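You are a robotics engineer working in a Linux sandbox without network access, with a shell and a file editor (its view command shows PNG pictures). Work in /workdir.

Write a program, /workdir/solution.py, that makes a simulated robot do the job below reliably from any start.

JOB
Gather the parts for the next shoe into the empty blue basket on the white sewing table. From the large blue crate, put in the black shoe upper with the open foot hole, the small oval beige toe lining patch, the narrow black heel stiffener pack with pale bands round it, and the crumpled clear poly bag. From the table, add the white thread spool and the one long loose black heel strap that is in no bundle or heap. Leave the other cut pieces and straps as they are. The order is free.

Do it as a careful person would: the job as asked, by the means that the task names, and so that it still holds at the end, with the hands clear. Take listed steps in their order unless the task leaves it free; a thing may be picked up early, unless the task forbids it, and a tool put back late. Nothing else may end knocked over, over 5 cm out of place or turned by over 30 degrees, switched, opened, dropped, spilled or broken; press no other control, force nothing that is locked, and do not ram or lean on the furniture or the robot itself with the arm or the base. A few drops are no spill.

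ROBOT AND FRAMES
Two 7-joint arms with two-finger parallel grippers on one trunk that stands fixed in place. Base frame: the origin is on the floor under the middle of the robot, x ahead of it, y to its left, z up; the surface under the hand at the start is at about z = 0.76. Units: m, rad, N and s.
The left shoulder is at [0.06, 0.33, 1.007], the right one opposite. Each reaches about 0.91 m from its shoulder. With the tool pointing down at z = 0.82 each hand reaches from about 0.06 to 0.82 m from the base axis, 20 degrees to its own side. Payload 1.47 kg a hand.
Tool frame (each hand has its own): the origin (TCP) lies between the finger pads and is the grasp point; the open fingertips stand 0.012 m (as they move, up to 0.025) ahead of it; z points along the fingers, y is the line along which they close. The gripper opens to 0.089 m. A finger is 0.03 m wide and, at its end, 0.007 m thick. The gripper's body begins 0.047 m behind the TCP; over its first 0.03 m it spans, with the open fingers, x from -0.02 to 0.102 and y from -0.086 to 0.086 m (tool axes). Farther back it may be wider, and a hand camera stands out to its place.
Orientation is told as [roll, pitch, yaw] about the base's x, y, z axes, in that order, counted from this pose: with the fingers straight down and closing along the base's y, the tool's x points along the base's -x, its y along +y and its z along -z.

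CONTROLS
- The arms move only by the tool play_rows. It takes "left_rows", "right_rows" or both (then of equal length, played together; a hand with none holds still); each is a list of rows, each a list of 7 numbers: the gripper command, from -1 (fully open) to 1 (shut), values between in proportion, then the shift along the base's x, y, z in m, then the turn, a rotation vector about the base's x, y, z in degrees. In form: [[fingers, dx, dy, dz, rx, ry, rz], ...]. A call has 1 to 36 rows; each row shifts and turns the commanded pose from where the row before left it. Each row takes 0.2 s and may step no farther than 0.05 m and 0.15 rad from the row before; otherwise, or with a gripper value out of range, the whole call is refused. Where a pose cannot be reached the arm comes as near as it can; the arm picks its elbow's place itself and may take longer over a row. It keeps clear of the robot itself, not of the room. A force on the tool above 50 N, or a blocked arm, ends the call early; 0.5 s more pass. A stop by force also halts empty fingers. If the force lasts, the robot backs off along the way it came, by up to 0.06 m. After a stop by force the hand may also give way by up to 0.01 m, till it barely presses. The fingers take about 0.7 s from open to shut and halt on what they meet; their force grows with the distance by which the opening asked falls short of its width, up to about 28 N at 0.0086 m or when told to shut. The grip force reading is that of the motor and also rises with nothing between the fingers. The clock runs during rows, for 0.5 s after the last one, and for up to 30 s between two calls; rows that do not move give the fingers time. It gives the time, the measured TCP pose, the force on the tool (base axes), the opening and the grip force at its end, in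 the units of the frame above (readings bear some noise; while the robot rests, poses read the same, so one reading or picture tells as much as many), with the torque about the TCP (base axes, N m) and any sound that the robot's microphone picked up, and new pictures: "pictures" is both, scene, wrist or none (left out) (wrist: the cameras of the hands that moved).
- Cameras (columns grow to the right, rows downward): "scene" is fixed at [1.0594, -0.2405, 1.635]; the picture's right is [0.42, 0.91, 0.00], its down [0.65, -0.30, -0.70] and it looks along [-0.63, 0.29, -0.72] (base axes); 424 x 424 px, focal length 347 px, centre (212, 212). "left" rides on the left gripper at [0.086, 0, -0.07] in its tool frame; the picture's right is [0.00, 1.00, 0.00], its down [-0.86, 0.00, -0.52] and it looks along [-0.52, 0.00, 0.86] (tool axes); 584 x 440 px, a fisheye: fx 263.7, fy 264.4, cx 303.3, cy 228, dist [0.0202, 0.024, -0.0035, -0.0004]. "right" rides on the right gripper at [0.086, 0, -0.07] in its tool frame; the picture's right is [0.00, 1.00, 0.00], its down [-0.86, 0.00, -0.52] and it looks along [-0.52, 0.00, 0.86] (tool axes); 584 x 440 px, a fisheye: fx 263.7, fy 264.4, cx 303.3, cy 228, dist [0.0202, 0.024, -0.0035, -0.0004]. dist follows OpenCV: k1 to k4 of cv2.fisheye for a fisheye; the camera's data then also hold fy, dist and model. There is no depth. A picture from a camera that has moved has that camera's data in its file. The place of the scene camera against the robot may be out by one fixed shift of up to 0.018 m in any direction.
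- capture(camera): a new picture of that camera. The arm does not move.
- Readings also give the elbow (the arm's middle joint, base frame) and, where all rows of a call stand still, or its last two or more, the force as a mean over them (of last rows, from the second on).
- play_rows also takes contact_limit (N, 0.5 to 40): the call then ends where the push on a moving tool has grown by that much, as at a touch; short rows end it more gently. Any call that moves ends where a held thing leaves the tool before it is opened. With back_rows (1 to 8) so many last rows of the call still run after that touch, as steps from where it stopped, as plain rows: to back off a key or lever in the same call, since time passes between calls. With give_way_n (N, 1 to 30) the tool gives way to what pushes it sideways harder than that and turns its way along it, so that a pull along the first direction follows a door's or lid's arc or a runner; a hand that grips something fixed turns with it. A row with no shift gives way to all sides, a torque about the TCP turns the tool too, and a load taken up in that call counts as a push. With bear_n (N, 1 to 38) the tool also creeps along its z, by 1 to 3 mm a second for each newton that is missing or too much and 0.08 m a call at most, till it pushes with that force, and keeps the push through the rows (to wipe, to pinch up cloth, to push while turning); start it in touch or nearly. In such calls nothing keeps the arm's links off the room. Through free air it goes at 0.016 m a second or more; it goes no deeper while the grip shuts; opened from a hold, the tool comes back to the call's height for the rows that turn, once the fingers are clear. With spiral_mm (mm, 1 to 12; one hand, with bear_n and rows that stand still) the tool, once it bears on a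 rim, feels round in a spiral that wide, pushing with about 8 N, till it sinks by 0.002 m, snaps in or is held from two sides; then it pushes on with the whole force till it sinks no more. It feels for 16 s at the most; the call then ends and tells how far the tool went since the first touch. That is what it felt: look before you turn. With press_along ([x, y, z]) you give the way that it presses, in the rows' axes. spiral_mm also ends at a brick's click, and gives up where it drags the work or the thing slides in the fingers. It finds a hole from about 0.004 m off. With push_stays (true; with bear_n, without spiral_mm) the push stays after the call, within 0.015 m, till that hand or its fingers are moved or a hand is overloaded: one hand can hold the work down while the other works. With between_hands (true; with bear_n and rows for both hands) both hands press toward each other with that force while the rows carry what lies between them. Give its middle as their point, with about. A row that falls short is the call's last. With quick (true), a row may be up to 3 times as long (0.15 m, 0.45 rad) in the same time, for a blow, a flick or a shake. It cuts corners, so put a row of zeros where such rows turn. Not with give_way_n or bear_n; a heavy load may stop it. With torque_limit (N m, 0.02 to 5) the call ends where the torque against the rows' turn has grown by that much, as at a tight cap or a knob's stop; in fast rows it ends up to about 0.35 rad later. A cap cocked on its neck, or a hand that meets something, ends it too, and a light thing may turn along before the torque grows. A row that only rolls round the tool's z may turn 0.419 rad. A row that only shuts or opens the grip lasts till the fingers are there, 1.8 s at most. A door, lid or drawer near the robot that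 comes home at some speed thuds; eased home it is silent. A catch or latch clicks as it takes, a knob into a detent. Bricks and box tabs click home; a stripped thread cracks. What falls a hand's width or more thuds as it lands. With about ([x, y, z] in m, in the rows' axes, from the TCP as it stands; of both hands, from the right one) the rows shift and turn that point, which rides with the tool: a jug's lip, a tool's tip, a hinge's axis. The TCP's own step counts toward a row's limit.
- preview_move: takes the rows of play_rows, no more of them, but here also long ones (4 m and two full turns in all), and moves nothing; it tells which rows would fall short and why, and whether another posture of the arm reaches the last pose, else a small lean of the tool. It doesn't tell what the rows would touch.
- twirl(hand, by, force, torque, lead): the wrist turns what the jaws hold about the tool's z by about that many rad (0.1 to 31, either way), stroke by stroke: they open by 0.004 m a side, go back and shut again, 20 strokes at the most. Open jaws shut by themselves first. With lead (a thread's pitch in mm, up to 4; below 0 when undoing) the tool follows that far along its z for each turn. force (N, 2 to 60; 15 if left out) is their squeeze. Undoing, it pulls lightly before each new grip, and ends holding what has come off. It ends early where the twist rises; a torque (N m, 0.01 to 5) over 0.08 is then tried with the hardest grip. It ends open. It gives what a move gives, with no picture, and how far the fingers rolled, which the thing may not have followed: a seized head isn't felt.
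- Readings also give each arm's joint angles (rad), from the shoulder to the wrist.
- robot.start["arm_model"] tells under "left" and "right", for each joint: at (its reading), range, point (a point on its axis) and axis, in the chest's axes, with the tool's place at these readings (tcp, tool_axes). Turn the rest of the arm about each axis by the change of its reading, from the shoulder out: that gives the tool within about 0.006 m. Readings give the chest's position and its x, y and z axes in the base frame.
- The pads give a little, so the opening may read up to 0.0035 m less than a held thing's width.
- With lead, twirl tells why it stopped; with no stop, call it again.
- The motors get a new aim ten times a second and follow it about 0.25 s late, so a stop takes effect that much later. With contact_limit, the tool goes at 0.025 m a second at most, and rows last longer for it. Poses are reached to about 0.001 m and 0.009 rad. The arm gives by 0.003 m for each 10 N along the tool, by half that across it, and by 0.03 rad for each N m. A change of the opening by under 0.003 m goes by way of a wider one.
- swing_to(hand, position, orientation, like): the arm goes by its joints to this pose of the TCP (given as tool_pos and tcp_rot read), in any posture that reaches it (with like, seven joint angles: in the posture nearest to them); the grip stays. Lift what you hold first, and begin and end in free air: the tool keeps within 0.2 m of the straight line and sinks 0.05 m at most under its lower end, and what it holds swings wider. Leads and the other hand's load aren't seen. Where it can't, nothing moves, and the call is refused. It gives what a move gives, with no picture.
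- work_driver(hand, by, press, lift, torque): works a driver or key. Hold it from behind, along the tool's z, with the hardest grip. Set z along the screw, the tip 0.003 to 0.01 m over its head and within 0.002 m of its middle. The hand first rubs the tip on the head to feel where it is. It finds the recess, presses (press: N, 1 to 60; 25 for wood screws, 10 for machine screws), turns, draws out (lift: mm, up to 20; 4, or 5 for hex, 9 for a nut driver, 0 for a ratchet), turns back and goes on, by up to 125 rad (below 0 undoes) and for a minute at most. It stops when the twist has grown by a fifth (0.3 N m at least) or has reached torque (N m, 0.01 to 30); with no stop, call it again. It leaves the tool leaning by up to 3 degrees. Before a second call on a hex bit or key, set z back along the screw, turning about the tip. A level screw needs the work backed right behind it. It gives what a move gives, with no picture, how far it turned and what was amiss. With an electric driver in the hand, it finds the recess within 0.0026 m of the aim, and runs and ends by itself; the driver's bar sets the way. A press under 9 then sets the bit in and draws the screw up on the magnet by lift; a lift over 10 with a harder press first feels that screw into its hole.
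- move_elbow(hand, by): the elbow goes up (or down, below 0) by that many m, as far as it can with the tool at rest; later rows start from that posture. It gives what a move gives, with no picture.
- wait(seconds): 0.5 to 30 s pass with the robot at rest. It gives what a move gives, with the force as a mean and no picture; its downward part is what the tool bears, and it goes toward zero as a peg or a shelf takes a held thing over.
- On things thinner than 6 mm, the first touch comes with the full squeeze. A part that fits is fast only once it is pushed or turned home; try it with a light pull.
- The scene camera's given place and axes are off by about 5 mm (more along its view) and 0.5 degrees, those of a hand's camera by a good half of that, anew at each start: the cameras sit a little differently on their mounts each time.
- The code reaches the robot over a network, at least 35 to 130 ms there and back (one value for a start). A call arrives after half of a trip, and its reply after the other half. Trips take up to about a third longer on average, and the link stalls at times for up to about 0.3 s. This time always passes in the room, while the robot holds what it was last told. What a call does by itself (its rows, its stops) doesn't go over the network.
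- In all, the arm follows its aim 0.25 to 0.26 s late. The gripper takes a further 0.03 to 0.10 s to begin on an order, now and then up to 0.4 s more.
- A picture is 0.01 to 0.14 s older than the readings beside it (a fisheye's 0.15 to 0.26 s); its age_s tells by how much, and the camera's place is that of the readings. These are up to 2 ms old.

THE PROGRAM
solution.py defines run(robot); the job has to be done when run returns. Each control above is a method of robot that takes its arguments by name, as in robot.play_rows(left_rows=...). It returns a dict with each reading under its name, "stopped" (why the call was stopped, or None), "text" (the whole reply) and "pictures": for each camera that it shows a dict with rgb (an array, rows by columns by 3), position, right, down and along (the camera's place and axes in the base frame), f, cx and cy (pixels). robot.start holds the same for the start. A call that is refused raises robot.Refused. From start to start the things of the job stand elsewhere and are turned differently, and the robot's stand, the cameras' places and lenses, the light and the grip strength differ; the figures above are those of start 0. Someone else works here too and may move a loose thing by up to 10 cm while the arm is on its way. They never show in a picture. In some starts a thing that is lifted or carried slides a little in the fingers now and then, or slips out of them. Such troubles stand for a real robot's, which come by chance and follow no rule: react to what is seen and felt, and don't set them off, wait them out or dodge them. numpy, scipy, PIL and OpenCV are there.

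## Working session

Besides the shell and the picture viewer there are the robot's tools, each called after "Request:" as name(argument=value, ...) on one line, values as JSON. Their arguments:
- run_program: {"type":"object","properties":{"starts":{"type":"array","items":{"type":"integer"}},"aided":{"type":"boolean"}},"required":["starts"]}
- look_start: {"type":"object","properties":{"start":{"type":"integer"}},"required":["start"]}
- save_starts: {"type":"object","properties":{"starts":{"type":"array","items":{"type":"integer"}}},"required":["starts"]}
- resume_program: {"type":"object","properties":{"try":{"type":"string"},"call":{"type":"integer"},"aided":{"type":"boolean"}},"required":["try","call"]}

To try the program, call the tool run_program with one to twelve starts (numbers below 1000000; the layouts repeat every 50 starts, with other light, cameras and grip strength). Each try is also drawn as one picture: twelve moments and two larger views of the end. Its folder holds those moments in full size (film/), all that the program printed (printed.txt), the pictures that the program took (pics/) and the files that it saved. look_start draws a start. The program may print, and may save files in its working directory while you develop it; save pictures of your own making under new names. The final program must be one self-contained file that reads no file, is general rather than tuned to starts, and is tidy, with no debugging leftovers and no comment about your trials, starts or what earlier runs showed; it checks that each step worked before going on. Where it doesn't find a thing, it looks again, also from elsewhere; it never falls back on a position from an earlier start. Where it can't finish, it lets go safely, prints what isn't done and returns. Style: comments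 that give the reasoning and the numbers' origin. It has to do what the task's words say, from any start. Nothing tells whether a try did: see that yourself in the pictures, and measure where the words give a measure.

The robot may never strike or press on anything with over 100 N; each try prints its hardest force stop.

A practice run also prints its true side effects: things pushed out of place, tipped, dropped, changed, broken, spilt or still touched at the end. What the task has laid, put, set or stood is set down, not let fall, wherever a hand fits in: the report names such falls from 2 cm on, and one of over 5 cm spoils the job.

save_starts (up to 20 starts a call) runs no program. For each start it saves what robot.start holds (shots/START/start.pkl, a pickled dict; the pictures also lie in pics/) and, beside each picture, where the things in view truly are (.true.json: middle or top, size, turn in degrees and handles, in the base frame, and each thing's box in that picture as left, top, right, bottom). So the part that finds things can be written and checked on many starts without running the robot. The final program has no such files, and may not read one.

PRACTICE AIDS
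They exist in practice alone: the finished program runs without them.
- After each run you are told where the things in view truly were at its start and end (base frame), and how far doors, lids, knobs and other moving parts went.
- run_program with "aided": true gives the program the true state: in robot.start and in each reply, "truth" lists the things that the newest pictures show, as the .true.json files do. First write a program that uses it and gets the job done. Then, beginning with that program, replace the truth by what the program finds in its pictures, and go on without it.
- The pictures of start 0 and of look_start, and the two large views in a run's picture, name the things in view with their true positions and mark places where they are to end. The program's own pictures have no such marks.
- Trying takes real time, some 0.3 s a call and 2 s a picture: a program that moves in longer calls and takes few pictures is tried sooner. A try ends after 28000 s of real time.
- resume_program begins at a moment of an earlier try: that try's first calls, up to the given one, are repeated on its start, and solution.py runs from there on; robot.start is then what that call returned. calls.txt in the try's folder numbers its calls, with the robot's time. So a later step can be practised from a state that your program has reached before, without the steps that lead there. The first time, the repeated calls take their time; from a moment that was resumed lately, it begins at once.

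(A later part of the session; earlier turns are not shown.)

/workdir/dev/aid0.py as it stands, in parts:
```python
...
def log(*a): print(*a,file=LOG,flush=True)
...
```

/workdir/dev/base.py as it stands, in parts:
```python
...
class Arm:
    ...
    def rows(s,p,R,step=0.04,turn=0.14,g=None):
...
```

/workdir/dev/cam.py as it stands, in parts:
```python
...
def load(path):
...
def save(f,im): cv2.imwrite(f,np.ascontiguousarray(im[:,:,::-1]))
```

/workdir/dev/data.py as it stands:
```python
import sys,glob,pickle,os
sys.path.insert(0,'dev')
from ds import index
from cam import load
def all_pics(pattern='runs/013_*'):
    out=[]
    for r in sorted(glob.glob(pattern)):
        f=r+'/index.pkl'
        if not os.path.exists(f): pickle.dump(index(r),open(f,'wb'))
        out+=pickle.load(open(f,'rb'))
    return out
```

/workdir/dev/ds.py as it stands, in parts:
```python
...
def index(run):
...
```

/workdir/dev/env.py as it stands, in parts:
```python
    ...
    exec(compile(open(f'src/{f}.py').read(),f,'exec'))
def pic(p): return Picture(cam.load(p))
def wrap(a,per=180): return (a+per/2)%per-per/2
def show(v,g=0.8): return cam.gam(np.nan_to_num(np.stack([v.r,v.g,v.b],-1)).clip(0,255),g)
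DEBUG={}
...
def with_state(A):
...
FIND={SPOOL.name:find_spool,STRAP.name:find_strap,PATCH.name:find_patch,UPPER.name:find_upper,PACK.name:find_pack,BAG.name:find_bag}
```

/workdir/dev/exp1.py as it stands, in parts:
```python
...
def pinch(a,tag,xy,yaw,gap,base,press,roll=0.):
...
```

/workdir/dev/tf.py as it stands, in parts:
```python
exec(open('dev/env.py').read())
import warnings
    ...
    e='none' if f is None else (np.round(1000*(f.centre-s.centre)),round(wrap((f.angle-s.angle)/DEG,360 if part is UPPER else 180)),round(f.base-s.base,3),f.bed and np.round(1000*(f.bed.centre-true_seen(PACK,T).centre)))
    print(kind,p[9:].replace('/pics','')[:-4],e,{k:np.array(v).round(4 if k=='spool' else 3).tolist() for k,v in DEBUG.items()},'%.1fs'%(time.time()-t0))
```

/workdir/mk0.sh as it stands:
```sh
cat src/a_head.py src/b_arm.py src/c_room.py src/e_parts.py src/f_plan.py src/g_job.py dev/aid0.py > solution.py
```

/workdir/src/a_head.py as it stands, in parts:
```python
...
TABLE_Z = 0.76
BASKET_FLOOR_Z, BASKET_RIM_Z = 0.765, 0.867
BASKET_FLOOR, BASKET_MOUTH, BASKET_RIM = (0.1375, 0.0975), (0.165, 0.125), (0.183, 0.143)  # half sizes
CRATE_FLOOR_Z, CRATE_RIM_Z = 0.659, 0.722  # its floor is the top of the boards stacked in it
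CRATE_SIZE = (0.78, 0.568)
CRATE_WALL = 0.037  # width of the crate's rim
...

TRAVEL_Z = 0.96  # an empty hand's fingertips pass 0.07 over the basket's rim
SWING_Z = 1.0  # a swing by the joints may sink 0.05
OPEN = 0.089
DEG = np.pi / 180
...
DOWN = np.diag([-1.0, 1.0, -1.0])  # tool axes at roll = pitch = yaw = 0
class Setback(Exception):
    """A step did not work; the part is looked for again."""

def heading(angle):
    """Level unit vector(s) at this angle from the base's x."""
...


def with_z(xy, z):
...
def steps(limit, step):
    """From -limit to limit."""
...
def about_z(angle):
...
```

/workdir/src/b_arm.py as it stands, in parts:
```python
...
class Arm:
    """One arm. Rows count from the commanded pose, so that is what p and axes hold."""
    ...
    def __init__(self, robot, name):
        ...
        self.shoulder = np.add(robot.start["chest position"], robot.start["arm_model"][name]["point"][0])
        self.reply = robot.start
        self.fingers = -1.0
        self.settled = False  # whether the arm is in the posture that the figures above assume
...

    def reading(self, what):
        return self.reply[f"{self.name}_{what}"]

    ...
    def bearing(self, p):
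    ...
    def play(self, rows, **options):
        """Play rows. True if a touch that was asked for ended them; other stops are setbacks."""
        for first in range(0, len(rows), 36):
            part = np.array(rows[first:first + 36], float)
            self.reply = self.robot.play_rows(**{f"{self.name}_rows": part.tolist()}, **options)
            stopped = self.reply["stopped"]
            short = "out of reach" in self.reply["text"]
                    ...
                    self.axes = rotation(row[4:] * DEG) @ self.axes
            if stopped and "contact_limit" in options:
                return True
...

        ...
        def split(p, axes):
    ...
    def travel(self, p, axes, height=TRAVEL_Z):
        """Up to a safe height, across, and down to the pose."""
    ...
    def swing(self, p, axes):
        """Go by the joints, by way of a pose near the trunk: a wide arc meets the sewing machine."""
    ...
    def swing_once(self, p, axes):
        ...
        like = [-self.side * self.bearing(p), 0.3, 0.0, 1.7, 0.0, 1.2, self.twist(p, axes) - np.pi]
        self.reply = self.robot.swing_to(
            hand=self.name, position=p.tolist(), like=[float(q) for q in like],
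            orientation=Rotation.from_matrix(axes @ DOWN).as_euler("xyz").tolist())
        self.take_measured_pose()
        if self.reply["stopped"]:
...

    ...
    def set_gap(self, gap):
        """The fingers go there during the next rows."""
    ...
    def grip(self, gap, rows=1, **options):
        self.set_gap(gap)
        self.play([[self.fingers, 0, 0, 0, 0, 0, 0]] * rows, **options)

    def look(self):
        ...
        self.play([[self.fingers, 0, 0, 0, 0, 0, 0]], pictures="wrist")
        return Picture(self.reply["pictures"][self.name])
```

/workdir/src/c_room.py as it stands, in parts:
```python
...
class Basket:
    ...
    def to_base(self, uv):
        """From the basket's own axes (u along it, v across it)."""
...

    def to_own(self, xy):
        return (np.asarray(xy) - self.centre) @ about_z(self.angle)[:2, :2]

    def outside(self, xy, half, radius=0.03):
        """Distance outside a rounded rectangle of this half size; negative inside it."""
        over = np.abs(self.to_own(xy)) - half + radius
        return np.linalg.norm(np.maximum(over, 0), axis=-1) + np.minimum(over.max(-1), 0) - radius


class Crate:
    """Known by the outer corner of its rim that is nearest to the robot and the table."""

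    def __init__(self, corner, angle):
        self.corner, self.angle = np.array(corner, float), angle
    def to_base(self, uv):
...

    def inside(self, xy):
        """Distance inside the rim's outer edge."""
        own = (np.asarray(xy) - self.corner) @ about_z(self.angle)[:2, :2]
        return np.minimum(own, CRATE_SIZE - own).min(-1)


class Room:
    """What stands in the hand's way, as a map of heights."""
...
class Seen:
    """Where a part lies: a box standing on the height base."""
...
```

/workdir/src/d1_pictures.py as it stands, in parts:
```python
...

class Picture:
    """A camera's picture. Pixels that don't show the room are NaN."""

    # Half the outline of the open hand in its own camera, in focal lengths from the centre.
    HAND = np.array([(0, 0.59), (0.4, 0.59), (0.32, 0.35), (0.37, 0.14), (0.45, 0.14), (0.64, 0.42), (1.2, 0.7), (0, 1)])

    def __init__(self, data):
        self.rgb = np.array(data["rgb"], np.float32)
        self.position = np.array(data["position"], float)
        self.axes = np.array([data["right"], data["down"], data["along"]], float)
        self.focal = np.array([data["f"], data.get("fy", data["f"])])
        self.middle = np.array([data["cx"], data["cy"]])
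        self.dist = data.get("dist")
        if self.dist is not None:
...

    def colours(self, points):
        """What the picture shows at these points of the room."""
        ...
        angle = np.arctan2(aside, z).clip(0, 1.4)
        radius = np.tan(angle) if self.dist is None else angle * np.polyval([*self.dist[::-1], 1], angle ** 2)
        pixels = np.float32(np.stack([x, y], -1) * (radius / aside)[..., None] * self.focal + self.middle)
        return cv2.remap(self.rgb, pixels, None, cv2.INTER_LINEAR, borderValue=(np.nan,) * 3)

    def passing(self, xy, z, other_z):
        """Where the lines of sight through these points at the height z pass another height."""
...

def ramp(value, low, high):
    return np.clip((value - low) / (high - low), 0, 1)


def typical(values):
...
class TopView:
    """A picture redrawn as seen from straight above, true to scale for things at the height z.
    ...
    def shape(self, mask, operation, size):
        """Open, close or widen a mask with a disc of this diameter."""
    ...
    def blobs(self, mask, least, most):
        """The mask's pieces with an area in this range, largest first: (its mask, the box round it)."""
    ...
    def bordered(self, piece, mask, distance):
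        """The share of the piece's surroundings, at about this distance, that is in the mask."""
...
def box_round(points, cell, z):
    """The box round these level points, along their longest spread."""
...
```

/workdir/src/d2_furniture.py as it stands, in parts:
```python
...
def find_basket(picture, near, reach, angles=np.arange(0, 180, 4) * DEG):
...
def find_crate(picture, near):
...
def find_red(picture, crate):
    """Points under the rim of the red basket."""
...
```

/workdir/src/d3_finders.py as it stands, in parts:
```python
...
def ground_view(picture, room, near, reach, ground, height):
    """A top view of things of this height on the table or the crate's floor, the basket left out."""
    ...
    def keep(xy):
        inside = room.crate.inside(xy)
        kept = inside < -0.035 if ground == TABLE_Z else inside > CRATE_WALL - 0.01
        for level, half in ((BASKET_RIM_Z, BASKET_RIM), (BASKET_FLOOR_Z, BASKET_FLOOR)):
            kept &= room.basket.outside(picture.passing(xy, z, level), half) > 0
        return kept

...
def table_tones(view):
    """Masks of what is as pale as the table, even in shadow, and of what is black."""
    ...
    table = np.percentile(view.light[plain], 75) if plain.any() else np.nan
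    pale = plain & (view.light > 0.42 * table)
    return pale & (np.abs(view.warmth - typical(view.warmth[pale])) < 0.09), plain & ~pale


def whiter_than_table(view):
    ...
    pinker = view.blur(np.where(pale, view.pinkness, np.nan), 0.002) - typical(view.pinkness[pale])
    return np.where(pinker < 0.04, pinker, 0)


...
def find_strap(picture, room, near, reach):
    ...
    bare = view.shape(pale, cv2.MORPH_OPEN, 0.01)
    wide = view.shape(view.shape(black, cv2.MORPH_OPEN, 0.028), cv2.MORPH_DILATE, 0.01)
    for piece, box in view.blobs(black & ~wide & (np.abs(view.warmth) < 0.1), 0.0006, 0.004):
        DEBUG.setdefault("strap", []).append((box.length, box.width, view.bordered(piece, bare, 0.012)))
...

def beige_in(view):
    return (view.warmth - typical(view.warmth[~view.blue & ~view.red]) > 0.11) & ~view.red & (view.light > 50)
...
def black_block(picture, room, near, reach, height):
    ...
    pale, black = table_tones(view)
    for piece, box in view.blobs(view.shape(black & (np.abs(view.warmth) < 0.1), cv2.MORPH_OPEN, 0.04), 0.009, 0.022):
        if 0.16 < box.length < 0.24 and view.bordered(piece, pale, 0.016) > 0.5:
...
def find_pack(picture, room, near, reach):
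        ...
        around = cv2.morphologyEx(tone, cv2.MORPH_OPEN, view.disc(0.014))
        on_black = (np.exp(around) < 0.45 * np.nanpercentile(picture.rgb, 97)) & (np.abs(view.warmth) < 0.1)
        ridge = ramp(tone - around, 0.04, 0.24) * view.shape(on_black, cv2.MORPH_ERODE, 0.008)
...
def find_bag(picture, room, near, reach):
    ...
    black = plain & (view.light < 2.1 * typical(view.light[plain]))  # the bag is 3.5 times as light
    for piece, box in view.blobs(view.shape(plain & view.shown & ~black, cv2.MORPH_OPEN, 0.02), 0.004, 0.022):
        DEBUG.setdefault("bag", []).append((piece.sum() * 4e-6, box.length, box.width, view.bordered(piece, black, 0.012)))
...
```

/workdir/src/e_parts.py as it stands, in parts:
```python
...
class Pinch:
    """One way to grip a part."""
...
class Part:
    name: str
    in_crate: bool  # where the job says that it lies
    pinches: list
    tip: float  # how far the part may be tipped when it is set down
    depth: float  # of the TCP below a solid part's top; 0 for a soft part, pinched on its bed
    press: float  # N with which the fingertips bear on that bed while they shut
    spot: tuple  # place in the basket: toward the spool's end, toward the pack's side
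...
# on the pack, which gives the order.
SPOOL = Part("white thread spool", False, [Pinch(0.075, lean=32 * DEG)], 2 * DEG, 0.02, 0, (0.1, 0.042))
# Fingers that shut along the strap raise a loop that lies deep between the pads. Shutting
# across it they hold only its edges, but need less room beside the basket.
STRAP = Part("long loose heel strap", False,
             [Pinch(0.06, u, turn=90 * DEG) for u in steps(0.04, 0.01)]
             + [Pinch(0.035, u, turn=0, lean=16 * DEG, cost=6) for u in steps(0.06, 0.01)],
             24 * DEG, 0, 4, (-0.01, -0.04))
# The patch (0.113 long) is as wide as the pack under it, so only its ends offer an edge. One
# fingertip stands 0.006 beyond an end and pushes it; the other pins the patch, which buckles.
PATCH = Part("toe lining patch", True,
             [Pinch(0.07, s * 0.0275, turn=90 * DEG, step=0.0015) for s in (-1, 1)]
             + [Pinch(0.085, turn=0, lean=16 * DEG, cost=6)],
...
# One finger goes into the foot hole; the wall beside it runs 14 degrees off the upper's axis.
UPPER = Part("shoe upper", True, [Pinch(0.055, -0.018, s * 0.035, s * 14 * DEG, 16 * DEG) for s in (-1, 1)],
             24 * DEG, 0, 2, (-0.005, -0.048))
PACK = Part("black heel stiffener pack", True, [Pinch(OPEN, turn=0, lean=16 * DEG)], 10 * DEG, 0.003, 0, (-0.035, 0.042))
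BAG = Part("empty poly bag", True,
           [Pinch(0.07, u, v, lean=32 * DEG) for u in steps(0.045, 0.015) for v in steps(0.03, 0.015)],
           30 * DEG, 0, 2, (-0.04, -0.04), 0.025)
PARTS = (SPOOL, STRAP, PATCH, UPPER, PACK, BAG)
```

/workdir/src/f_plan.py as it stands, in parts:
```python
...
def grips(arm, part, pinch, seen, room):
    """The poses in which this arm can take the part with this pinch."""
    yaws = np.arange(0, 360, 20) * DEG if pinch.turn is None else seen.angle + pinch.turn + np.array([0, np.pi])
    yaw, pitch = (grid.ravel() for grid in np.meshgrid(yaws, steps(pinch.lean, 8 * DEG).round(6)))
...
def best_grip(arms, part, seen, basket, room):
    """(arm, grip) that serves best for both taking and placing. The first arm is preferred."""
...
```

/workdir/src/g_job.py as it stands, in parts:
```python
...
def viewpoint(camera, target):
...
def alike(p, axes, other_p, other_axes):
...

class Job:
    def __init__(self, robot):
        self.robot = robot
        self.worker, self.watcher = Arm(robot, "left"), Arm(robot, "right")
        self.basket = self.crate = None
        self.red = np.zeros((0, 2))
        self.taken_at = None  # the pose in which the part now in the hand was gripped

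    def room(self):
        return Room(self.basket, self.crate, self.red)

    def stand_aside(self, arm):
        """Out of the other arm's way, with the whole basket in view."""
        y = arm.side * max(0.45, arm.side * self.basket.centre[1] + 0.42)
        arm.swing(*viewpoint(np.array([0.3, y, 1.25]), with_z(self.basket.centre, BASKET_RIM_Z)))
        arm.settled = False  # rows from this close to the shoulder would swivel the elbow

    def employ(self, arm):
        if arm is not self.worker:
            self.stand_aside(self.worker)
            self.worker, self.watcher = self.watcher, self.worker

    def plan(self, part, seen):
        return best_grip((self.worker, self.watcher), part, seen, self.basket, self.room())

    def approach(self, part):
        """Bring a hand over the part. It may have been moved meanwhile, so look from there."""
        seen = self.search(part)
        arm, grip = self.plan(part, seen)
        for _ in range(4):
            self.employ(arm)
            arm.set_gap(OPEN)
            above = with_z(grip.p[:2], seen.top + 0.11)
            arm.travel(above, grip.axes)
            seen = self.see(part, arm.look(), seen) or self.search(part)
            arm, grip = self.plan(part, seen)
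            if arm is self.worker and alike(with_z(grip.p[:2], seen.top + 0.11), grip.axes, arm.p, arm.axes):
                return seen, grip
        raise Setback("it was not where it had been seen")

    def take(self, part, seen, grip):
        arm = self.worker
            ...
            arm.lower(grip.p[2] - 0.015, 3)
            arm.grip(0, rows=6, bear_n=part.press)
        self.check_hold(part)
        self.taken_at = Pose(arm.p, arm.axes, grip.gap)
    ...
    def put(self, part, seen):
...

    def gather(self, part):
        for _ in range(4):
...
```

```bash
cd /workdir; python3 - <<'E'
s=open('src/d1_pictures.py').read()
old=s[s.index('class Picture:'):s.index('    def colours(self')]
new='''class Picture:
    """One picture of a hand's fisheye camera."""

    def __init__(self, data):
        self.rgb = np.array(data["rgb"], np.float32)
        self.position = np.array(data["position"], float)
        self.axes = np.array([data["right"], data["down"], data["along"]], float)
        self.focal = np.array([data["f"], data["fy"]])
        self.middle = np.array([data["cx"], data["cy"]])
        self.dist = data["dist"]
        self.white = np.percentile(self.rgb, 97)  # the gripper's white body is in every picture

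'''
s=s.replace(old,new)
s=s.replace("        radius = np.tan(angle) if self.dist is None else angle * np.polyval([*self.dist[::-1], 1], angle ** 2)\n","        radius = angle * np.polyval([*self.dist[::-1], 1], angle ** 2)\n")
s=s.replace('''def ramp(value''','''class Camera:
    """A hand's camera sits some millimetres off its given place; where it shows the open fingers tells how."""

    # Corners of one finger's outline as the camera's (right, down, along), with the mount true.
    FINGER = np.array([(454, 544, 1053), (460, 441, 1223), (447, 208, 1067), (518, 192, 1056), (532, 389, 730)]) / 1e4
    # Half the outline of the whole open hand, with a margin, in focal lengths from the centre.
    HAND = np.array([(0, 0.59), (0.4, 0.59), (0.32, 0.35), (0.37, 0.14), (0.45, 0.14), (0.64, 0.42), (1.2, 0.7), (0, 1)])
    OFFSETS = np.stack(np.meshgrid(*[steps(0.009, 0.001)] * 3), -1).reshape(-1, 3)

    def __init__(self):
        self.votes = np.zeros(len(self.OFFSETS))  # summed over all pictures: only the fingers stay in place

    def picture(self, data):
        """The picture with its true place; pixels that don't show the room are NaN."""
        picture = Picture(data)
        start, end = self.FINGER[:-1], self.FINGER[1:]
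        edge = np.linspace(start, end, 8)[1:-1]
        normal = np.cross(end, start)
        normal *= 0.0006 / np.linalg.norm(normal, axis=-1, keepdims=True)
        for mirror in ((1, 1, 1), (-1, 1, 1)):
            inner, outer = (picture.colours(picture.position + (points.reshape(-1, 3) * mirror - self.OFFSETS[:, None])
                                            @ picture.axes).mean(-1) for points in (edge - normal, edge + normal))
            self.votes += np.log((outer + 8) / (inner + 8)).clip(0, 0.8).mean(-1)
        picture.position += self.OFFSETS[self.votes.argmax()] @ picture.axes
        pixels = np.moveaxis(np.indices(picture.rgb.shape[:2])[::-1], 0, -1)
        hidden = np.uint8(np.linalg.norm((pixels - picture.middle) / picture.focal, axis=-1) > 1.13)  # black corners
        for side in (1, -1):
            cv2.fillPoly(hidden, [np.int32(self.HAND * (side, 1) * picture.focal + picture.middle)], 1)
        picture.rgb[hidden > 0] = np.nan
        return picture


def ramp(value''')
open('src/d1_pictures.py','w').write(s)

s=open('src/d3_finders.py').read()
s=s.replace("0.45 * np.nanpercentile(picture.rgb, 97)","0.45 * picture.white")
s=s.replace('''        kept = inside < -0.035 if ground == TABLE_Z else inside > CRATE_WALL - 0.01
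''','''        kept = (inside < -0.035) & ~room.crate.by_machine(xy) if ground == TABLE_Z else inside > CRATE_WALL - 0.01
''').replace("half) > 0\n","half) > 0.004\n")
s=s.replace('''    pale = plain & (view.light > 0.42 * table)
    return pale & (np.abs(view.warmth - typical(view.warmth[pale])) < 0.09), plain & ~pale
''','''    pale = plain & (view.light > 0.35 * table)
    tinge = np.abs(view.warmth - typical(view.warmth[pale]))
    return pale & (tinge < 0.1), plain & (view.light < 0.3 * table) & (tinge < 0.15)
''')
s=s.replace("black & ~wide & (np.abs(view.warmth) < 0.1)","black & ~wide").replace("black & (np.abs(view.warmth) < 0.1), cv2.MORPH_OPEN","black, cv2.MORPH_OPEN")
s=s.replace("return np.where(pinker < 0.04, pinker, 0)","return np.where(pinker < 0.033, pinker, 0)")
s=s.replace("cv2.MORPH_OPEN, 0.02), 0.004, 0.022)","cv2.MORPH_OPEN, 0.02), 0.002, 0.022)")
open('src/d3_finders.py','w').write(s)

s=open('src/c_room.py').read()
s=s.replace('''    def inside(self, xy):
        """Distance inside the rim's outer edge."""
        own = (np.asarray(xy) - self.corner) @ about_z(self.angle)[:2, :2]
        return np.minimum(own, CRATE_SIZE - own).min(-1)
''','''    def to_own(self, xy):
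        return (np.asarray(xy) - self.corner) @ about_z(self.angle)[:2, :2]

    def inside(self, xy):
        """Distance inside the rim's outer edge."""
        own = self.to_own(xy)
        return np.minimum(own, CRATE_SIZE - own).min(-1)

    def by_machine(self, xy):
        """The table runs along the crate. The hands keep out of its far corner, under the sewing machine."""
        own = self.to_own(xy)
        return (own[..., 0] > 0.2) & (own[..., 1] < -0.4)
''')
open('src/c_room.py','w').write(s)

s=open('dev/env.py').read()
s=s.replace("def pic(p): return Picture(cam.load(p))\n",'''CAMS={}
def pic(p,calib=True):
    key=(p.split('/pics')[0],p.split('_')[-1]);d=cam.load(p)
    if key not in CAMS:
        CAMS[key]=c=Camera()
        for q in sorted(glob.glob(key[0]+'/pics/*'+key[1]))[:3]: c.picture(cam.load(q))
    P=CAMS[key].picture(d)
    if not calib: P.position=d['position']
    return P
''')
open('dev/env.py','w').write(s)
s=open('dev/tf.py').read()
s=s.replace("'%.1fs'%(time.time()-t0))","'%.1fs'%(time.time()-t0),np.round(1000*(P.position-cam.load(p)['position'])@P.axes.T))")
open('dev/tf.py','w').write(s)
E
for k in spool strap patch ; do python3 dev/tf.py $k | cut -c1-200; done
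```

```text
search start102/005_left (array([1., 0.]), 58, 0.0, None) {'spool': 0.02} 0.2s [-1.  1. -4.]
search start109/005_left (array([-1.,  2.]), -86, 0.0, None) {'spool': 0.0159} 0.2s [-1. -1.  1.]
search start125/005_left (array([-0.,  3.]), -11, 0.0, None) {'spool': 0.0197} 0.2s [-2.  2.  1.]
search start14/006_left (array([3., 2.]), -80, 0.0, None) {'spool': 0.0205} 0.1s [ 1. -0. -6.]
search start53/005_left (array([2., 0.]), -77, 0.0, None) {'spool': 0.0211} 0.2s [ 0. -0. -5.]
search start60/006_left (array([ 1., -0.]), 48, 0.0, None) {'spool': 0.0185} 0.1s [-1. -2.  2.]
search start68/006_left (array([ 2., -1.]), -33, 0.0, None) {'spool': 0.0192} 0.2s [0. 2. 3.]
search start81/005_left (array([3., 3.]), 6, 0.0, None) {'spool': 0.0181} 0.1s [ 3. -0. -0.]
close start102/008_left (array([-2.,  1.]), 58, 0.0, None) {'spool': 0.0196} 0.0s [-1.  1. -4.]
close start109/013_right (array([-2., -2.]), -86, 0.0, None) {'spool': 0.0181} 0.0s [-1.  0. -9.]
close start125/013_right (array([-0., -1.]), -11, 0.0, None) {'spool': 0.0197} 0.1s [3. 2. 5.]
close start14/009_left (array([2., 2.]), -80, 0.0, None) {'spool': 0.0197} 0.0s [ 1.  0. -6.]
close start53/007_left (array([2., 0.]), -77, 0.0, None) {'spool': 0.0212} 0.0s [-0.  0. -5.]
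close start60/009_left (array([-3., -0.]), 48, 0.0, None) {'spool': 0.0185} 0.0s [-1. -2.  2.]
close start68/015_right (array([1., 2.]), -33, 0.0, None) {'spool': 0.0211} 0.1s [-1.  2. -2.]
close start81/008_left (array([-1., -0.]), 6, 0.0, None) {'spool': 0.0181} 0.1s [3. 0. 0.]
search start102/027_left (array([1., 1.]), 0, 0.0, None) {'strap': [[0.159, 0.02, 1.0]]} 0.2s [-1.  1. -4.]
search start109/033_right (array([0., 2.]), 0, 0.0, None) {'strap': [[0.088, 0.057, 0.432], [0.16, 0.02, 1.0]]} 0.2s [-1. -0. -9.]
search start125/033_right (array([4., 1.]), -1, 0.0, None) {'strap': [[0.085, 0.081, 0.448], [0.103, 0.031, 0.376], [0.158, 0.02, 1.0]]} 0.2s [3. 2. 5.]
search start14/028_left (array([1., 2.]), 0, 0.0, None) {'strap': [[0.159, 0.021, 1.0]]} 0.2s [ 1. -0. -6.]
search start53/027_left (array([-1.,  1.]), -1, 0.0, None) {'strap': [[0.093, 0.08, 0.487], [0.138, 0.022, 0.873]]} 0.2s [ 0. -0. -5.]
search start53/057_right (array([-9.,  1.]), -1, 0.0, None) {'strap': [[0.085, 0.068, 0.38], [0.135, 0.048, 0.738]]} 0.2s [-2. -1.  1.]
search start53/075_right (array([-14.,  -2.]), -7, 0.0, None) {'strap': [[0.09, 0.069, 0.396], [0.1, 0.018, 0.839]]} 0.2s [-2. -1.  1.]
search start53/082_right (array([-13.,  -2.]), -7, 0.0, None) {'strap': [[0.088, 0.075, 0.443], [0.1, 0.019, 0.84]]} 0.2s [-2. -1.  1.]
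search start60/028_left (array([1., 1.]), -1, 0.0, None) {'strap': [[0.107, 0.031, 0.382], [0.161, 0.02, 0.92]]} 0.2s [-1. -2.  2.]
search start68/034_right (array([1., 1.]), 0, 0.0, None) {'strap': [[0.085, 0.077, 0.496], [0.113, 0.031, 0.386], [0.159, 0.019, 1.0]]} 0.2s [-1.  1. -2.]
search start81/028_left (array([0., 2.]), -1, 0.0, None) {'strap': [[0.092, 0.067, 0.417], [0.102, 0.027, 0.387], [0.16, 0.02, 1.0]]} 0.2s [ 3. -0. -0.]
close start102/030_left (array([-1.,  1.]), 0, 0.0, None) {'strap': [[0.162, 0.023, 1.0]]} 0.1s [-1.  1. -4.]
close start109/036_right (array([-0.,  2.]), 0, 0.0, None) {'strap': [[0.086, 0.05, 0.418], [0.16, 0.022, 1.0]]} 0.1s [-1.  0. -9.]
close start125/036_right (array([1., 3.]), 0, 0.0, None) {'strap': [[0.161, 0.022, 1.0]]} 0.1s [3. 2. 5.]
close start14/031_left (array([-0.,  0.]), 0, 0.0, None) {'strap': [[0.164, 0.023, 1.0]]} 0.1s [ 1.  0. -6.]
close start53/035_right (array([ 198., -104.]), 84, 0.0, None) {'strap': [[0.097, 0.072, 0.62]]} 0.1s [-2. -1.  1.]
close start53/060_right (array([-5.,  2.]), -2, 0.0, None) {'strap': [[0.085, 0.066, 0.303], [0.138, 0.029, 0.859]]} 0.1s [-2. -1.  1.]
close start60/031_left (array([1., 1.]), 0, 0.0, None) {'strap': [[0.162, 0.021, 1.0]]} 0.1s [-1. -2.  2.]
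close start68/042_left (array([1., 0.]), 0, 0.0, None) {'strap': [[0.162, 0.022, 1.0]]} 0.1s [-0.  2.  3.]
close start81/031_left (array([-0.,  0.]), -1, 0.0, None) {'strap': [[0.163, 0.023, 1.0]]} 0.1s [3. 0. 0.]
search start102/050_left (array([1., 0.]), -1, 0.0, array([0., 2.])) {'pack': [0.547], 'patch': [[0.719, 0.12, 0.07, 0.858]]} 0.5s [-1.  1. -4.]
search start109/059_left (array([-3., -0.]), -2, 0.0, array([5., 1.])) {'pack': [0.557], 'patch': [[0.719, 0.118, 0.068, 0.861]]} 0.6s [-1. -1.  1.]
search start125/059_left (array([-2.,  0.]), -1, 0.0, array([-5.,  2.])) {'pack': [0.535], 'patch': [[0.719, 0.12, 0.07, 0.848]]} 0.9s [-2.  2.  1.]
search start14/052_left (array([-0.,  1.]), -1, 0.0, array([-1.,  3.])) {'pack': [0.564], 'patch': [[0.719, 0.12, 0.068, 0.863]]} 0.9s [ 1. -0. -5.]
search start53/090_left (array([-2.,  0.]), -1, 0.0, array([-0.,  5.])) {'pack': [0.561], 'patch': [[0.719, 0.12, 0.07, 0.848]]} 0.9s [ 0.  0. -5.]
search start60/051_left (array([-0.,  1.]), -2, 0.0, array([0., 5.])) {'pack': [0.529], 'patch': [[0.719, 0.12, 0.07, 0.851]]} 0.8s [-1. -2.  2.]
search start68/064_left (array([1., 1.]), -1, 0.0, array([1., 2.])) {'pack': [0.56], 'patch': [[0.719, 0.12, 0.07, 0.847]]} 1.4s [0. 2. 3.]
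search start81/051_left (array([-1.,  2.]), -2, 0.0, array([-1.,  3.])) {'pack': [0.582], 'patch': [[0.719, 0.12, 0.07, 0.836]]} 0.8s [ 3.  0. -0.]
close start102/053_left (array([-3., -0.]), -1, 0.0, array([-2., -0.])) {'pack': [0.588], 'patch': [[0.719, 0.12, 0.07, 0.849]]} 0.3s [-1.  1. -4.]
close start109/062_left (array([-2.,  0.]), -2, 0.0, array([ 1., -2.])) {'pack': [0.616], 'patch': [[0.719, 0.118, 0.07, 0.848]]} 0.2s [-1. -1.  1.]
close start125/062_left (array([-3., -0.]), -2, 0.0, array([-8., -1.])) {'pack': [0.568], 'patch': [[0.719, 0.12, 0.07, 0.834]]} 0.2s [-2.  2.  1.]
close start14/055_left (array([-3.,  0.]), -2, 0.0, array([ 5., -2.])) {'pack': [0.554], 'patch': [[0.719, 0.12, 0.071, 0.854]]} 0.2s [ 1.  0. -6.]
close start53/093_left (array([-2., -0.]), -2, 0.0, array([-8., -1.])) {'pack': [0.568], 'patch': [[0.719, 0.118, 0.07, 0.85]]} 0.2s [-0.  0. -5.]
close start60/054_left (array([-3.,  0.]), -2, 0.0, array([ 1., -2.])) {'pack': [0.607], 'patch': [[0.719, 0.12, 0.071, 0.856]]} 0.2s [-1. -2.  2.]
close start68/067_left (array([-3.,  0.]), -1, 0.0, array([-1.,  0.])) {'pack': [0.586], 'patch': [[0.719, 0.12, 0.07, 0.845]]} 0.2s [0. 2. 3.]
close start81/055_left (array([-2., -0.]), -2, 0.0, array([-3.,  2.])) {'pack': [0.574], 'patch': [[0.719, 0.118, 0.07, 0.842]]} 0.2s [ 3. -0.  0.]
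```

```bash
cd /workdir; cat > dev/ts.py <<'E'
exec(open('dev/env.py').read())
S={p:(l,T,room) for p,l,T,room,_ in with_state(all_pics())}
ims=[];ms=[]
for q in ('start53/pics/035_right','start53/pics/027_left','start53/pics/057_right','start60/pics/031_left'):
    p='runs/013_'+q+'.png';l,T,room=S[p];P=pic(p)
    view=ground_view(P,room,np.array(T[STRAP.name]['centre'][:2]),0.22,TABLE_Z,0.001)
    pale, black = table_tones(view)
    wide = view.shape(view.shape(black, cv2.MORPH_OPEN, 0.028), cv2.MORPH_DILATE, 0.01)
    m=np.uint8(np.stack([black&~wide,pale,wide],-1))*200
    ims.append(cv2.resize(show(view),None,fx=2,fy=2)[::-1,::-1]);ms.append(cv2.resize(m,None,fx=2,fy=2)[::-1,::-1])
cam.save('viz/m1.png',np.vstack([np.hstack(ims),np.hstack(ms)]))
E
python3 dev/ts.py
```

```text
(no output)
```

View /workdir/viz/m1.png

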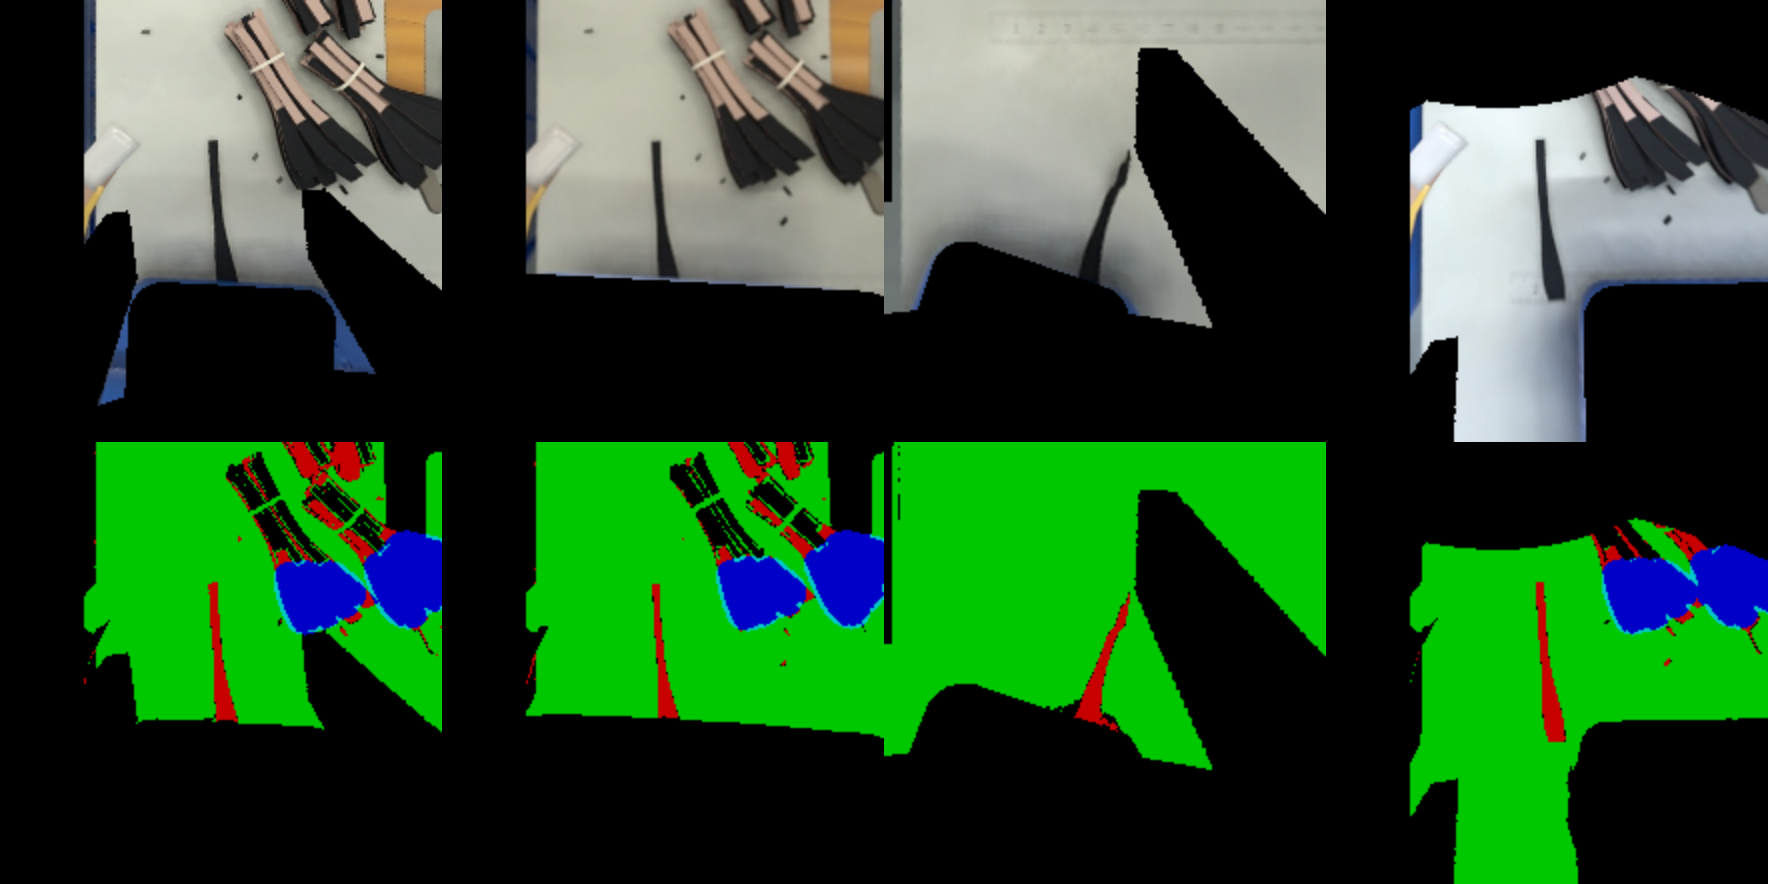

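```bash
cd /workdir; python3 - <<'E'
s=open('src/d3_finders.py').read()
old=s[s.index('    for piece, box in view.blobs(black & ~wide'):s.index('def beige_in')]
new='''    pieces = [(view.bordered(piece, bare, 0.012), view.xy[piece], box)
              for piece, box in view.blobs(black & ~wide, 0.0006, 0.004) if 0.07 < box.length < 0.19]
    alone, points, box = max(pieces, key=lambda piece: piece[0], default=(0, None, None))
    DEBUG["strap"] = alone
    if alone < 0.7:
        return None
    # Where one end is out of sight, the rest of the strap's 0.161 lies there.
    ends = box.to_base([(-box.length / 2 - 0.008, 0), (box.length / 2 + 0.008, 0)])
    free = [int(bare.flat[np.linalg.norm(view.xy - end, axis=-1).argmin()]) for end in ends]
    centre = box.to_base(((free[0] - free[1]) * max(0.161 - box.length, 0) / 2, 0))
    # It may lie in a curve, so the grip goes by the stretch nearest to its middle.
    distance = np.linalg.norm(points - centre, axis=-1)
    stretch = box_round(points[distance < distance.min() + 0.04], view.cell, TABLE_Z)
    along = heading(stretch.angle)
    centre = stretch.centre + along * ((centre - stretch.centre) @ along)
    return Seen(centre, stretch.angle, 0.161, 0.02, TABLE_Z, TABLE_Z + 0.003)


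'''
s=s.replace(old,new)
s+='''def basket_contents(picture, basket):
    """The areas of black, beige and pale things that show inside the basket."""
    z = BASKET_FLOOR_Z + 0.025
    view = TopView(picture, basket.centre, 0.26, z,
                   keep=lambda xy: basket.outside(picture.passing(xy, z, BASKET_RIM_Z), BASKET_MOUTH) < 0)
    plain = view.shown & (view.warmth > -0.25)
    beige = plain & (view.warmth > 0.1)
    black = plain & ~beige & (view.light < 0.33 * picture.white)
    # The table shows pale through the holes of the mesh, which are under 0.012 wide.
    masks = {"black": (black, 0.004), "beige": (beige, 0.012), "pale": (plain & ~beige & ~black, 0.016)}
    return {tone: view.shape(mask, cv2.MORPH_OPEN, size).sum() * view.cell ** 2 for tone, (mask, size) in masks.items()}


'''
open('src/d3_finders.py','w').write(s)

s=open('src/b_arm.py').read()
s=s.replace('''        self.reply = robot.start
''','''        self.camera = Camera()
        self.reply = robot.start
''')
s=s.replace('''    def reading(self, what):''','''    def call(self, control, **arguments):
        try:
            self.reply = control(**arguments)
        except self.robot.Refused as refusal:
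            raise Setback(refusal) from refusal

    def reading(self, what):''')
s=s.replace('''            self.reply = self.robot.play_rows(**{f"{self.name}_rows": part.tolist()}, **options)
''','''            self.call(self.robot.play_rows, **{f"{self.name}_rows": part.tolist()}, **options)
''')
s=s.replace('''        """Play rows. True if a touch that was asked for ended them; other stops are setbacks."""''','''        """Play rows. True if they were ended by a touch that was asked for, or while pressing;
        other stops are setbacks."""''')
s=s.replace('''            if stopped and "contact_limit" in options:''','''            if stopped and ("contact_limit" in options or "bear_n" in options):''')
s=s.replace('''        self.reply = self.robot.swing_to(
            hand=self.name, position=p.tolist(), like=[float(q) for q in like],
            orientation=Rotation.from_matrix(axes @ DOWN).as_euler("xyz").tolist())
''','''        self.call(self.robot.swing_to, hand=self.name, position=p.tolist(), like=[float(q) for q in like],
                  orientation=Rotation.from_matrix(axes @ DOWN).as_euler("xyz").tolist())
''')
s=s.replace('''        self.play([[self.fingers, 0, 0, 0, 0, 0, 0]] * rows, **options)''','''        return self.play([[self.fingers, 0, 0, 0, 0, 0, 0]] * rows, **options)''')
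s=s.replace('''        return Picture(self.reply["pictures"][self.name])''','''        return self.camera.picture(self.reply["pictures"][self.name])''')
open('src/b_arm.py','w').write(s)

s=open('src/e_parts.py').read()
s=s.replace('''    name: str
    in_crate: bool  # where the job says that it lies
''','''    name: str
    find: callable
    in_crate: bool  # where the job says that it lies
    tone: str
    area: float  # m² of that tone that it adds to the basket, at the least: a third of its own
''')
s=s.replace('''Part("white thread spool", False, [Pinch(0.075, lean=32 * DEG)], 2 * DEG''','''Part("white thread spool", find_spool, False, "pale", 0.0005,
             [Pinch(0.075, lean=32 * DEG)], 2 * DEG''')
s=s.replace('''Part("long loose heel strap", False,''','''Part("long loose heel strap", find_strap, False, "black", 0.0005,''')
s=s.replace('''Part("toe lining patch", True,''','''Part("toe lining patch", find_patch, True, "beige", 0.002,''')
s=s.replace('''Part("shoe upper", True, [''','''Part("shoe upper", find_upper, True, "black", 0.005,
             [''')
s=s.replace('''Part("black heel stiffener pack", True, [''','''Part("black heel stiffener pack", find_pack, True, "black", 0.005,
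            [''')
s=s.replace('''Part("empty poly bag", True,''','''Part("empty poly bag", find_bag, True, "pale", 0.002,''')
s=s.replace("s * 0.0275","s * 0.03").replace("The patch (0.113 long)","The patch (0.116 long)").replace("stands 0.006 beyond","stands 0.007 beyond")
open('src/e_parts.py','w').write(s)

s=open('src/f_plan.py').read()
s=s.replace('''    yaws = np.arange(0, 360, 20)''','''    if part is BAG and (abs(pinch.along) > seen.length / 3 or abs(pinch.across) > seen.width / 3):
        return []  # it is crumpled smaller than that
    yaws = np.arange(0, 360, 20)''')
open('src/f_plan.py','w').write(s)

s=open('src/g_job.py').read()
old=s[s.index('class Job:'):s.index('    def take(self')]
new='''class Job:
    # Places of the camera and of what it looks at, in the crate's axes; the first sees the most.
    OVER_CRATE = [((0.31, 0.19), (0.23, 0.19)), ((0.2, 0.0), (0.31, 0.14)), ((0.2, 0.42), (0.25, 0.28))]
    OVER_TABLE = [((0.29, -0.15), (0.21, -0.15)), ((0.08, 0.0), (0.02, -0.14)), ((0.13, -0.36), (0.09, -0.31))]

    def __init__(self, robot):
        self.robot = robot
        self.left = Arm(robot, "left")
        self.worker, self.watcher = self.left, Arm(robot, "right")
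        self.basket = self.crate = self.red = self.contents = None
        self.taken_at = None  # the pose in which the part now in the hand was gripped

    def room(self):
        return Room(self.basket, self.crate, self.red)

    def stand_aside(self, arm):
        """Out of the other arm's way, with the whole basket in view."""
        y = arm.side * max(0.45, arm.side * self.basket.centre[1] + 0.42)
        arm.swing(*viewpoint(np.array([0.3, y, 1.25]), with_z(self.basket.centre, BASKET_RIM_Z)))
        arm.settled = False  # rows from this close to the shoulder would swivel the elbow

    def employ(self, arm):
        if arm is not self.worker:
            self.stand_aside(self.worker)
            self.worker, self.watcher = self.watcher, self.worker

    def look(self, camera, target, height=1.08):
        self.worker.set_gap(OPEN)
        self.worker.travel(*viewpoint(with_z(camera, height), with_z(target, CRATE_RIM_Z)))
        return self.worker.look()

    def survey(self):
        """Find the basket on the right and the crate on the left."""
        pictures = [arm.camera.picture(self.robot.start["pictures"][arm.name]) for arm in (self.worker, self.watcher)]
        self.basket = max((find_basket(picture, *RIGHT_SIDE) for picture in pictures), key=lambda fit: fit[1])[0]
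        self.stand_aside(self.watcher)
        self.look_in_basket()
        for y in (0.38, 0.25, 0.5):
            picture = self.look((0.72, y), (0.64, y))
            self.crate, score = find_crate(picture, np.array([0.8, y + 0.07]))
            DEBUG["crate"] = score
            if score > 0.2:  # a good fit gives 0.33: its far half is out of view
                self.red = find_red(picture, self.crate)
                return
        raise Setback("the crate was not found")

    def look_in_basket(self):
        """Take the basket's place and contents from straight above it."""
        for _ in range(3):
            over = self.basket.centre
            picture = self.look(over + 0.01 * heading(self.worker.bearing(over)), over, 1.13)
            self.basket, score = find_basket(picture, over, 0.13)
            DEBUG["basket"] = score
            if score < 0.35:
                self.basket = find_basket(self.watcher.look(), *RIGHT_SIDE)[0]
            elif np.linalg.norm(self.basket.centre - over) < 0.035:
                self.contents = basket_contents(picture, self.basket)
                return
        raise Setback("the basket was not found")

    def watch_basket(self):
        """From aside the basket's place is known to 0.018 only, so lesser moves don't count."""
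        basket, score = find_basket(self.watcher.look(), self.basket.centre, 0.13)
        DEBUG["watch"] = score
        moved = (np.linalg.norm(basket.centre - self.basket.centre) > 0.022
                 or abs(np.sin(basket.angle - self.basket.angle)) > 0.15)
        if moved and score > 0.3:
            self.basket = basket

    def outlook(self, place):
        """A picture from one of the listed places, and the place and reach of what it shows."""
        if place in self.OVER_CRATE:
            self.employ(self.left)
        camera, target = self.crate.to_base(place)
        return self.look(camera, target), self.room(), target, 0.42

    def search(self, part):
        """Where the part lies. One from the crate may also have slipped onto the table."""
        both = [place for pair in zip(self.OVER_CRATE, self.OVER_TABLE) for place in pair]
        for place in both if part.in_crate else self.OVER_TABLE:
            seen = part.find(*self.outlook(place))
            if seen:
                return seen
        raise Lost("it was not found")

    def plan(self, part, seen):
        return best_grip((self.worker, self.watcher), part, seen, self.basket, self.room())

    def approach(self, part):
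        """Bring a hand over the part. It may have been moved meanwhile, so look from there."""
        seen, still = self.search(part), False
        arm, grip = self.plan(part, seen)
        for _ in range(4):
            self.employ(arm)
            arm.set_gap(OPEN)
            arm.travel(with_z(grip.p[:2], seen.top + 0.11), grip.axes)
            close = part.find(arm.look(), self.room(), seen.centre, 0.24)
            if not close and still:  # seen twice in the same place, and only hidden from here
                return seen, grip
            earlier, seen = seen, close or self.search(part)
            still = np.linalg.norm(seen.centre - earlier.centre) < 0.02
            arm, grip = self.plan(part, seen)
            if arm is self.worker and alike(with_z(grip.p[:2], seen.top + 0.11), grip.axes, arm.p, arm.axes):
                return seen, grip
        raise Setback("it was not where it had been seen")

'''
s=s.replace(old,new)
s=s.replace('''            arm.grip(0, rows=6, bear_n=part.press)
''','''            for _ in range(3):  # a fold that slides out between the pads ends the call early
                if not arm.grip(0, rows=6, bear_n=part.press):
                    break
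''')
old=s[s.index('    def gather(self'):]
new='''    def fetch(self, part):
        seen, grip = self.approach(part)
        self.take(part, seen, grip)
        self.put(part, seen)

    def gather(self, part):
        """True once the basket shows the part. One that slips may fall into it, so look after every try."""
        before, setback = self.contents, None
        for _ in range(4):
            setback = tried(part.name, self.fetch, part)
            if setback:
                tried(part.name, self.recover, part)
            if not tried(part.name, self.look_in_basket) and self.contents[part.tone] - before[part.tone] > part.area:
                return True
            if isinstance(setback, Lost):
                break
        return False

    def left_outside(self):
        """The parts that a last look finds in the crate or on the table."""
        looks = [self.outlook(places[0]) for places in (self.OVER_TABLE, self.OVER_CRATE)]
        return [part for part in PARTS if any(part.find(*look) for look in looks)]

    def do(self):
        self.survey()
        for part in PARTS:
            self.done[part.name] = self.gather(part)
        for part in self.left_outside():
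            self.done[part.name] = self.gather(part)


def tried(what, step, *arguments):
    """Run the step; gives its setback, if it had one."""
    try:
        step(*arguments)
    except Setback as setback:
        print(f"{what}: {setback}")
        return setback
    return None


def run(robot):
    job = Job(robot)
    tried("the job", job.do)
    missing = [part.name for part in PARTS if not job.done.get(part.name)]
    print("Not seen in the basket: " + ", ".join(missing) if missing else "All six parts are in the basket.")
'''
s=s.replace(old,new)
s=s.replace('''        self.taken_at = None  # the pose in which the part now in the hand was gripped
''','''        self.taken_at = None  # the pose in which the part now in the hand was gripped
        self.done = {}
''')
open('src/g_job.py','w').write(s)

s=open('src/a_head.py').read()
s=s.replace('''def heading(angle):''','''class Lost(Setback):
    """The part is nowhere to be seen."""


def heading(angle):''')
s=s.replace('''TRAVEL_Z = 0.96''','''RIGHT_SIDE = np.array([0.45, -0.15]), 0.35  # middle and reach of the search for the basket
TRAVEL_Z = 0.96''')
open('src/a_head.py','w').write(s)
E
cat > dev/spy.py <<'E'


# ======== temporary logging (truth, when given, is only written to the log)
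import json,time
np.set_printoptions(precision=4,suppress=True,linewidth=200)
LOG=open('log.txt','w');TR=open('truth.jsonl','w');TRUTH={};LABEL=['start'];DEBUG={}
def log(*a): print(*a,file=LOG,flush=True)
class Spy:
    def __init__(s,r): s.r=r;s.start=r.start;s.Refused=r.Refused;s.n=0;s.note(r.start)
    def note(s,o):
        for t in o.get('truth',[]): TRUTH[t['name']]=t
        for k,p in (o.get('pictures') or {}).items():
            print(json.dumps(dict(cam=k,label=LABEL[0],position=list(map(float,p['position'])),truth=o.get('truth'))),file=TR,flush=True)
    def __getattr__(s,n):
        def f(**k):
            s.n+=1
            try: o=getattr(s.r,n)(**k)
            except s.Refused as e: log('REFUSED',n,e);raise
            s.note(o)
            h='left' if 'left_rows' in k or k.get('hand')=='left' else 'right'
            if 'time' in o:
                log(s.n,'%.1f'%o['time'],n[:4],h[0],len(k.get(h+'_rows',[])),{a:b for a,b in k.items() if a in('contact_limit','bear_n','pictures')} or '',np.array(o[h+'_tool_pos']),np.degrees(o[h+'_tcp_rot']).round(),'F',o[h+'_force'],'gap',o[h+'_finger_gap'],o[h+'_grip_force'],'q',np.round(o[h+'_joint angles'],1),(o['stopped'] or '')[:90])
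            return o
        return f
def short(t): return t and {k:v for k,v in t.items() if k in('centre','yaw','tilt','top_z')}
def spy_part(part):
    f=part.find
    def g(*a):
        DEBUG.clear();r=f(*a);log('   FIND',part.name,r and (r.centre,round(r.angle/DEG),round(r.length,3),round(r.width,3),r.base,bool(r.bed)),{k:np.round(v,3).tolist() for k,v in DEBUG.items()},'true',short(TRUTH.get(part.name)));return r
    part.find=g
for p_ in PARTS: spy_part(p_)
def spy(name,label,after=None):
    f=getattr(Job,name)
    def g(self,*a):
        old=LABEL[0];LABEL[0]=label(*a);log('==',name,LABEL[0])
        try: return f(self,*a)
        finally:
            LABEL[0]=old
            if after: after(self)
    setattr(Job,name,g)
def lb(self): log('   BASKET',self.basket.centre,round(self.basket.angle/DEG,1),{k:round(float(DEBUG[k]),2) for k in('basket','watch') if k in DEBUG},'true',short(TRUTH.get('blue basket')),self.contents and {k:round(float(v),4) for k,v in self.contents.items()});DEBUG.clear()
spy('search',lambda p:'search '+p.name);spy('approach',lambda p:'close '+p.name);spy('look_in_basket',lambda:'check',lb);spy('watch_basket',lambda:'watch',lb)
spy('survey',lambda:'survey',lambda self:log('   CRATE',self.crate.corner,self.crate.angle/DEG,DEBUG,short(TRUTH.get(PACK.name))));spy('left_outside',lambda:'sweep');spy('recover',lambda p:'recover '+p.name)
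run_=run
def run(robot):
    t=time.time();run_(Spy(robot));print('wall %.0f'%(time.time()-t))
E
cat > mk.sh <<'E'
cat src/a_head.py src/b_arm.py src/c_room.py src/d*.py src/e_parts.py src/f_plan.py src/g_job.py dev/spy.py $1 > solution.py
E
sh mk.sh; python3 -c "
import ast;ast.parse(open('/workdir/solution.py').read())"; python3 dev/tf.py strap | cut -c1-150 | grep -c none
```

```text
0
```

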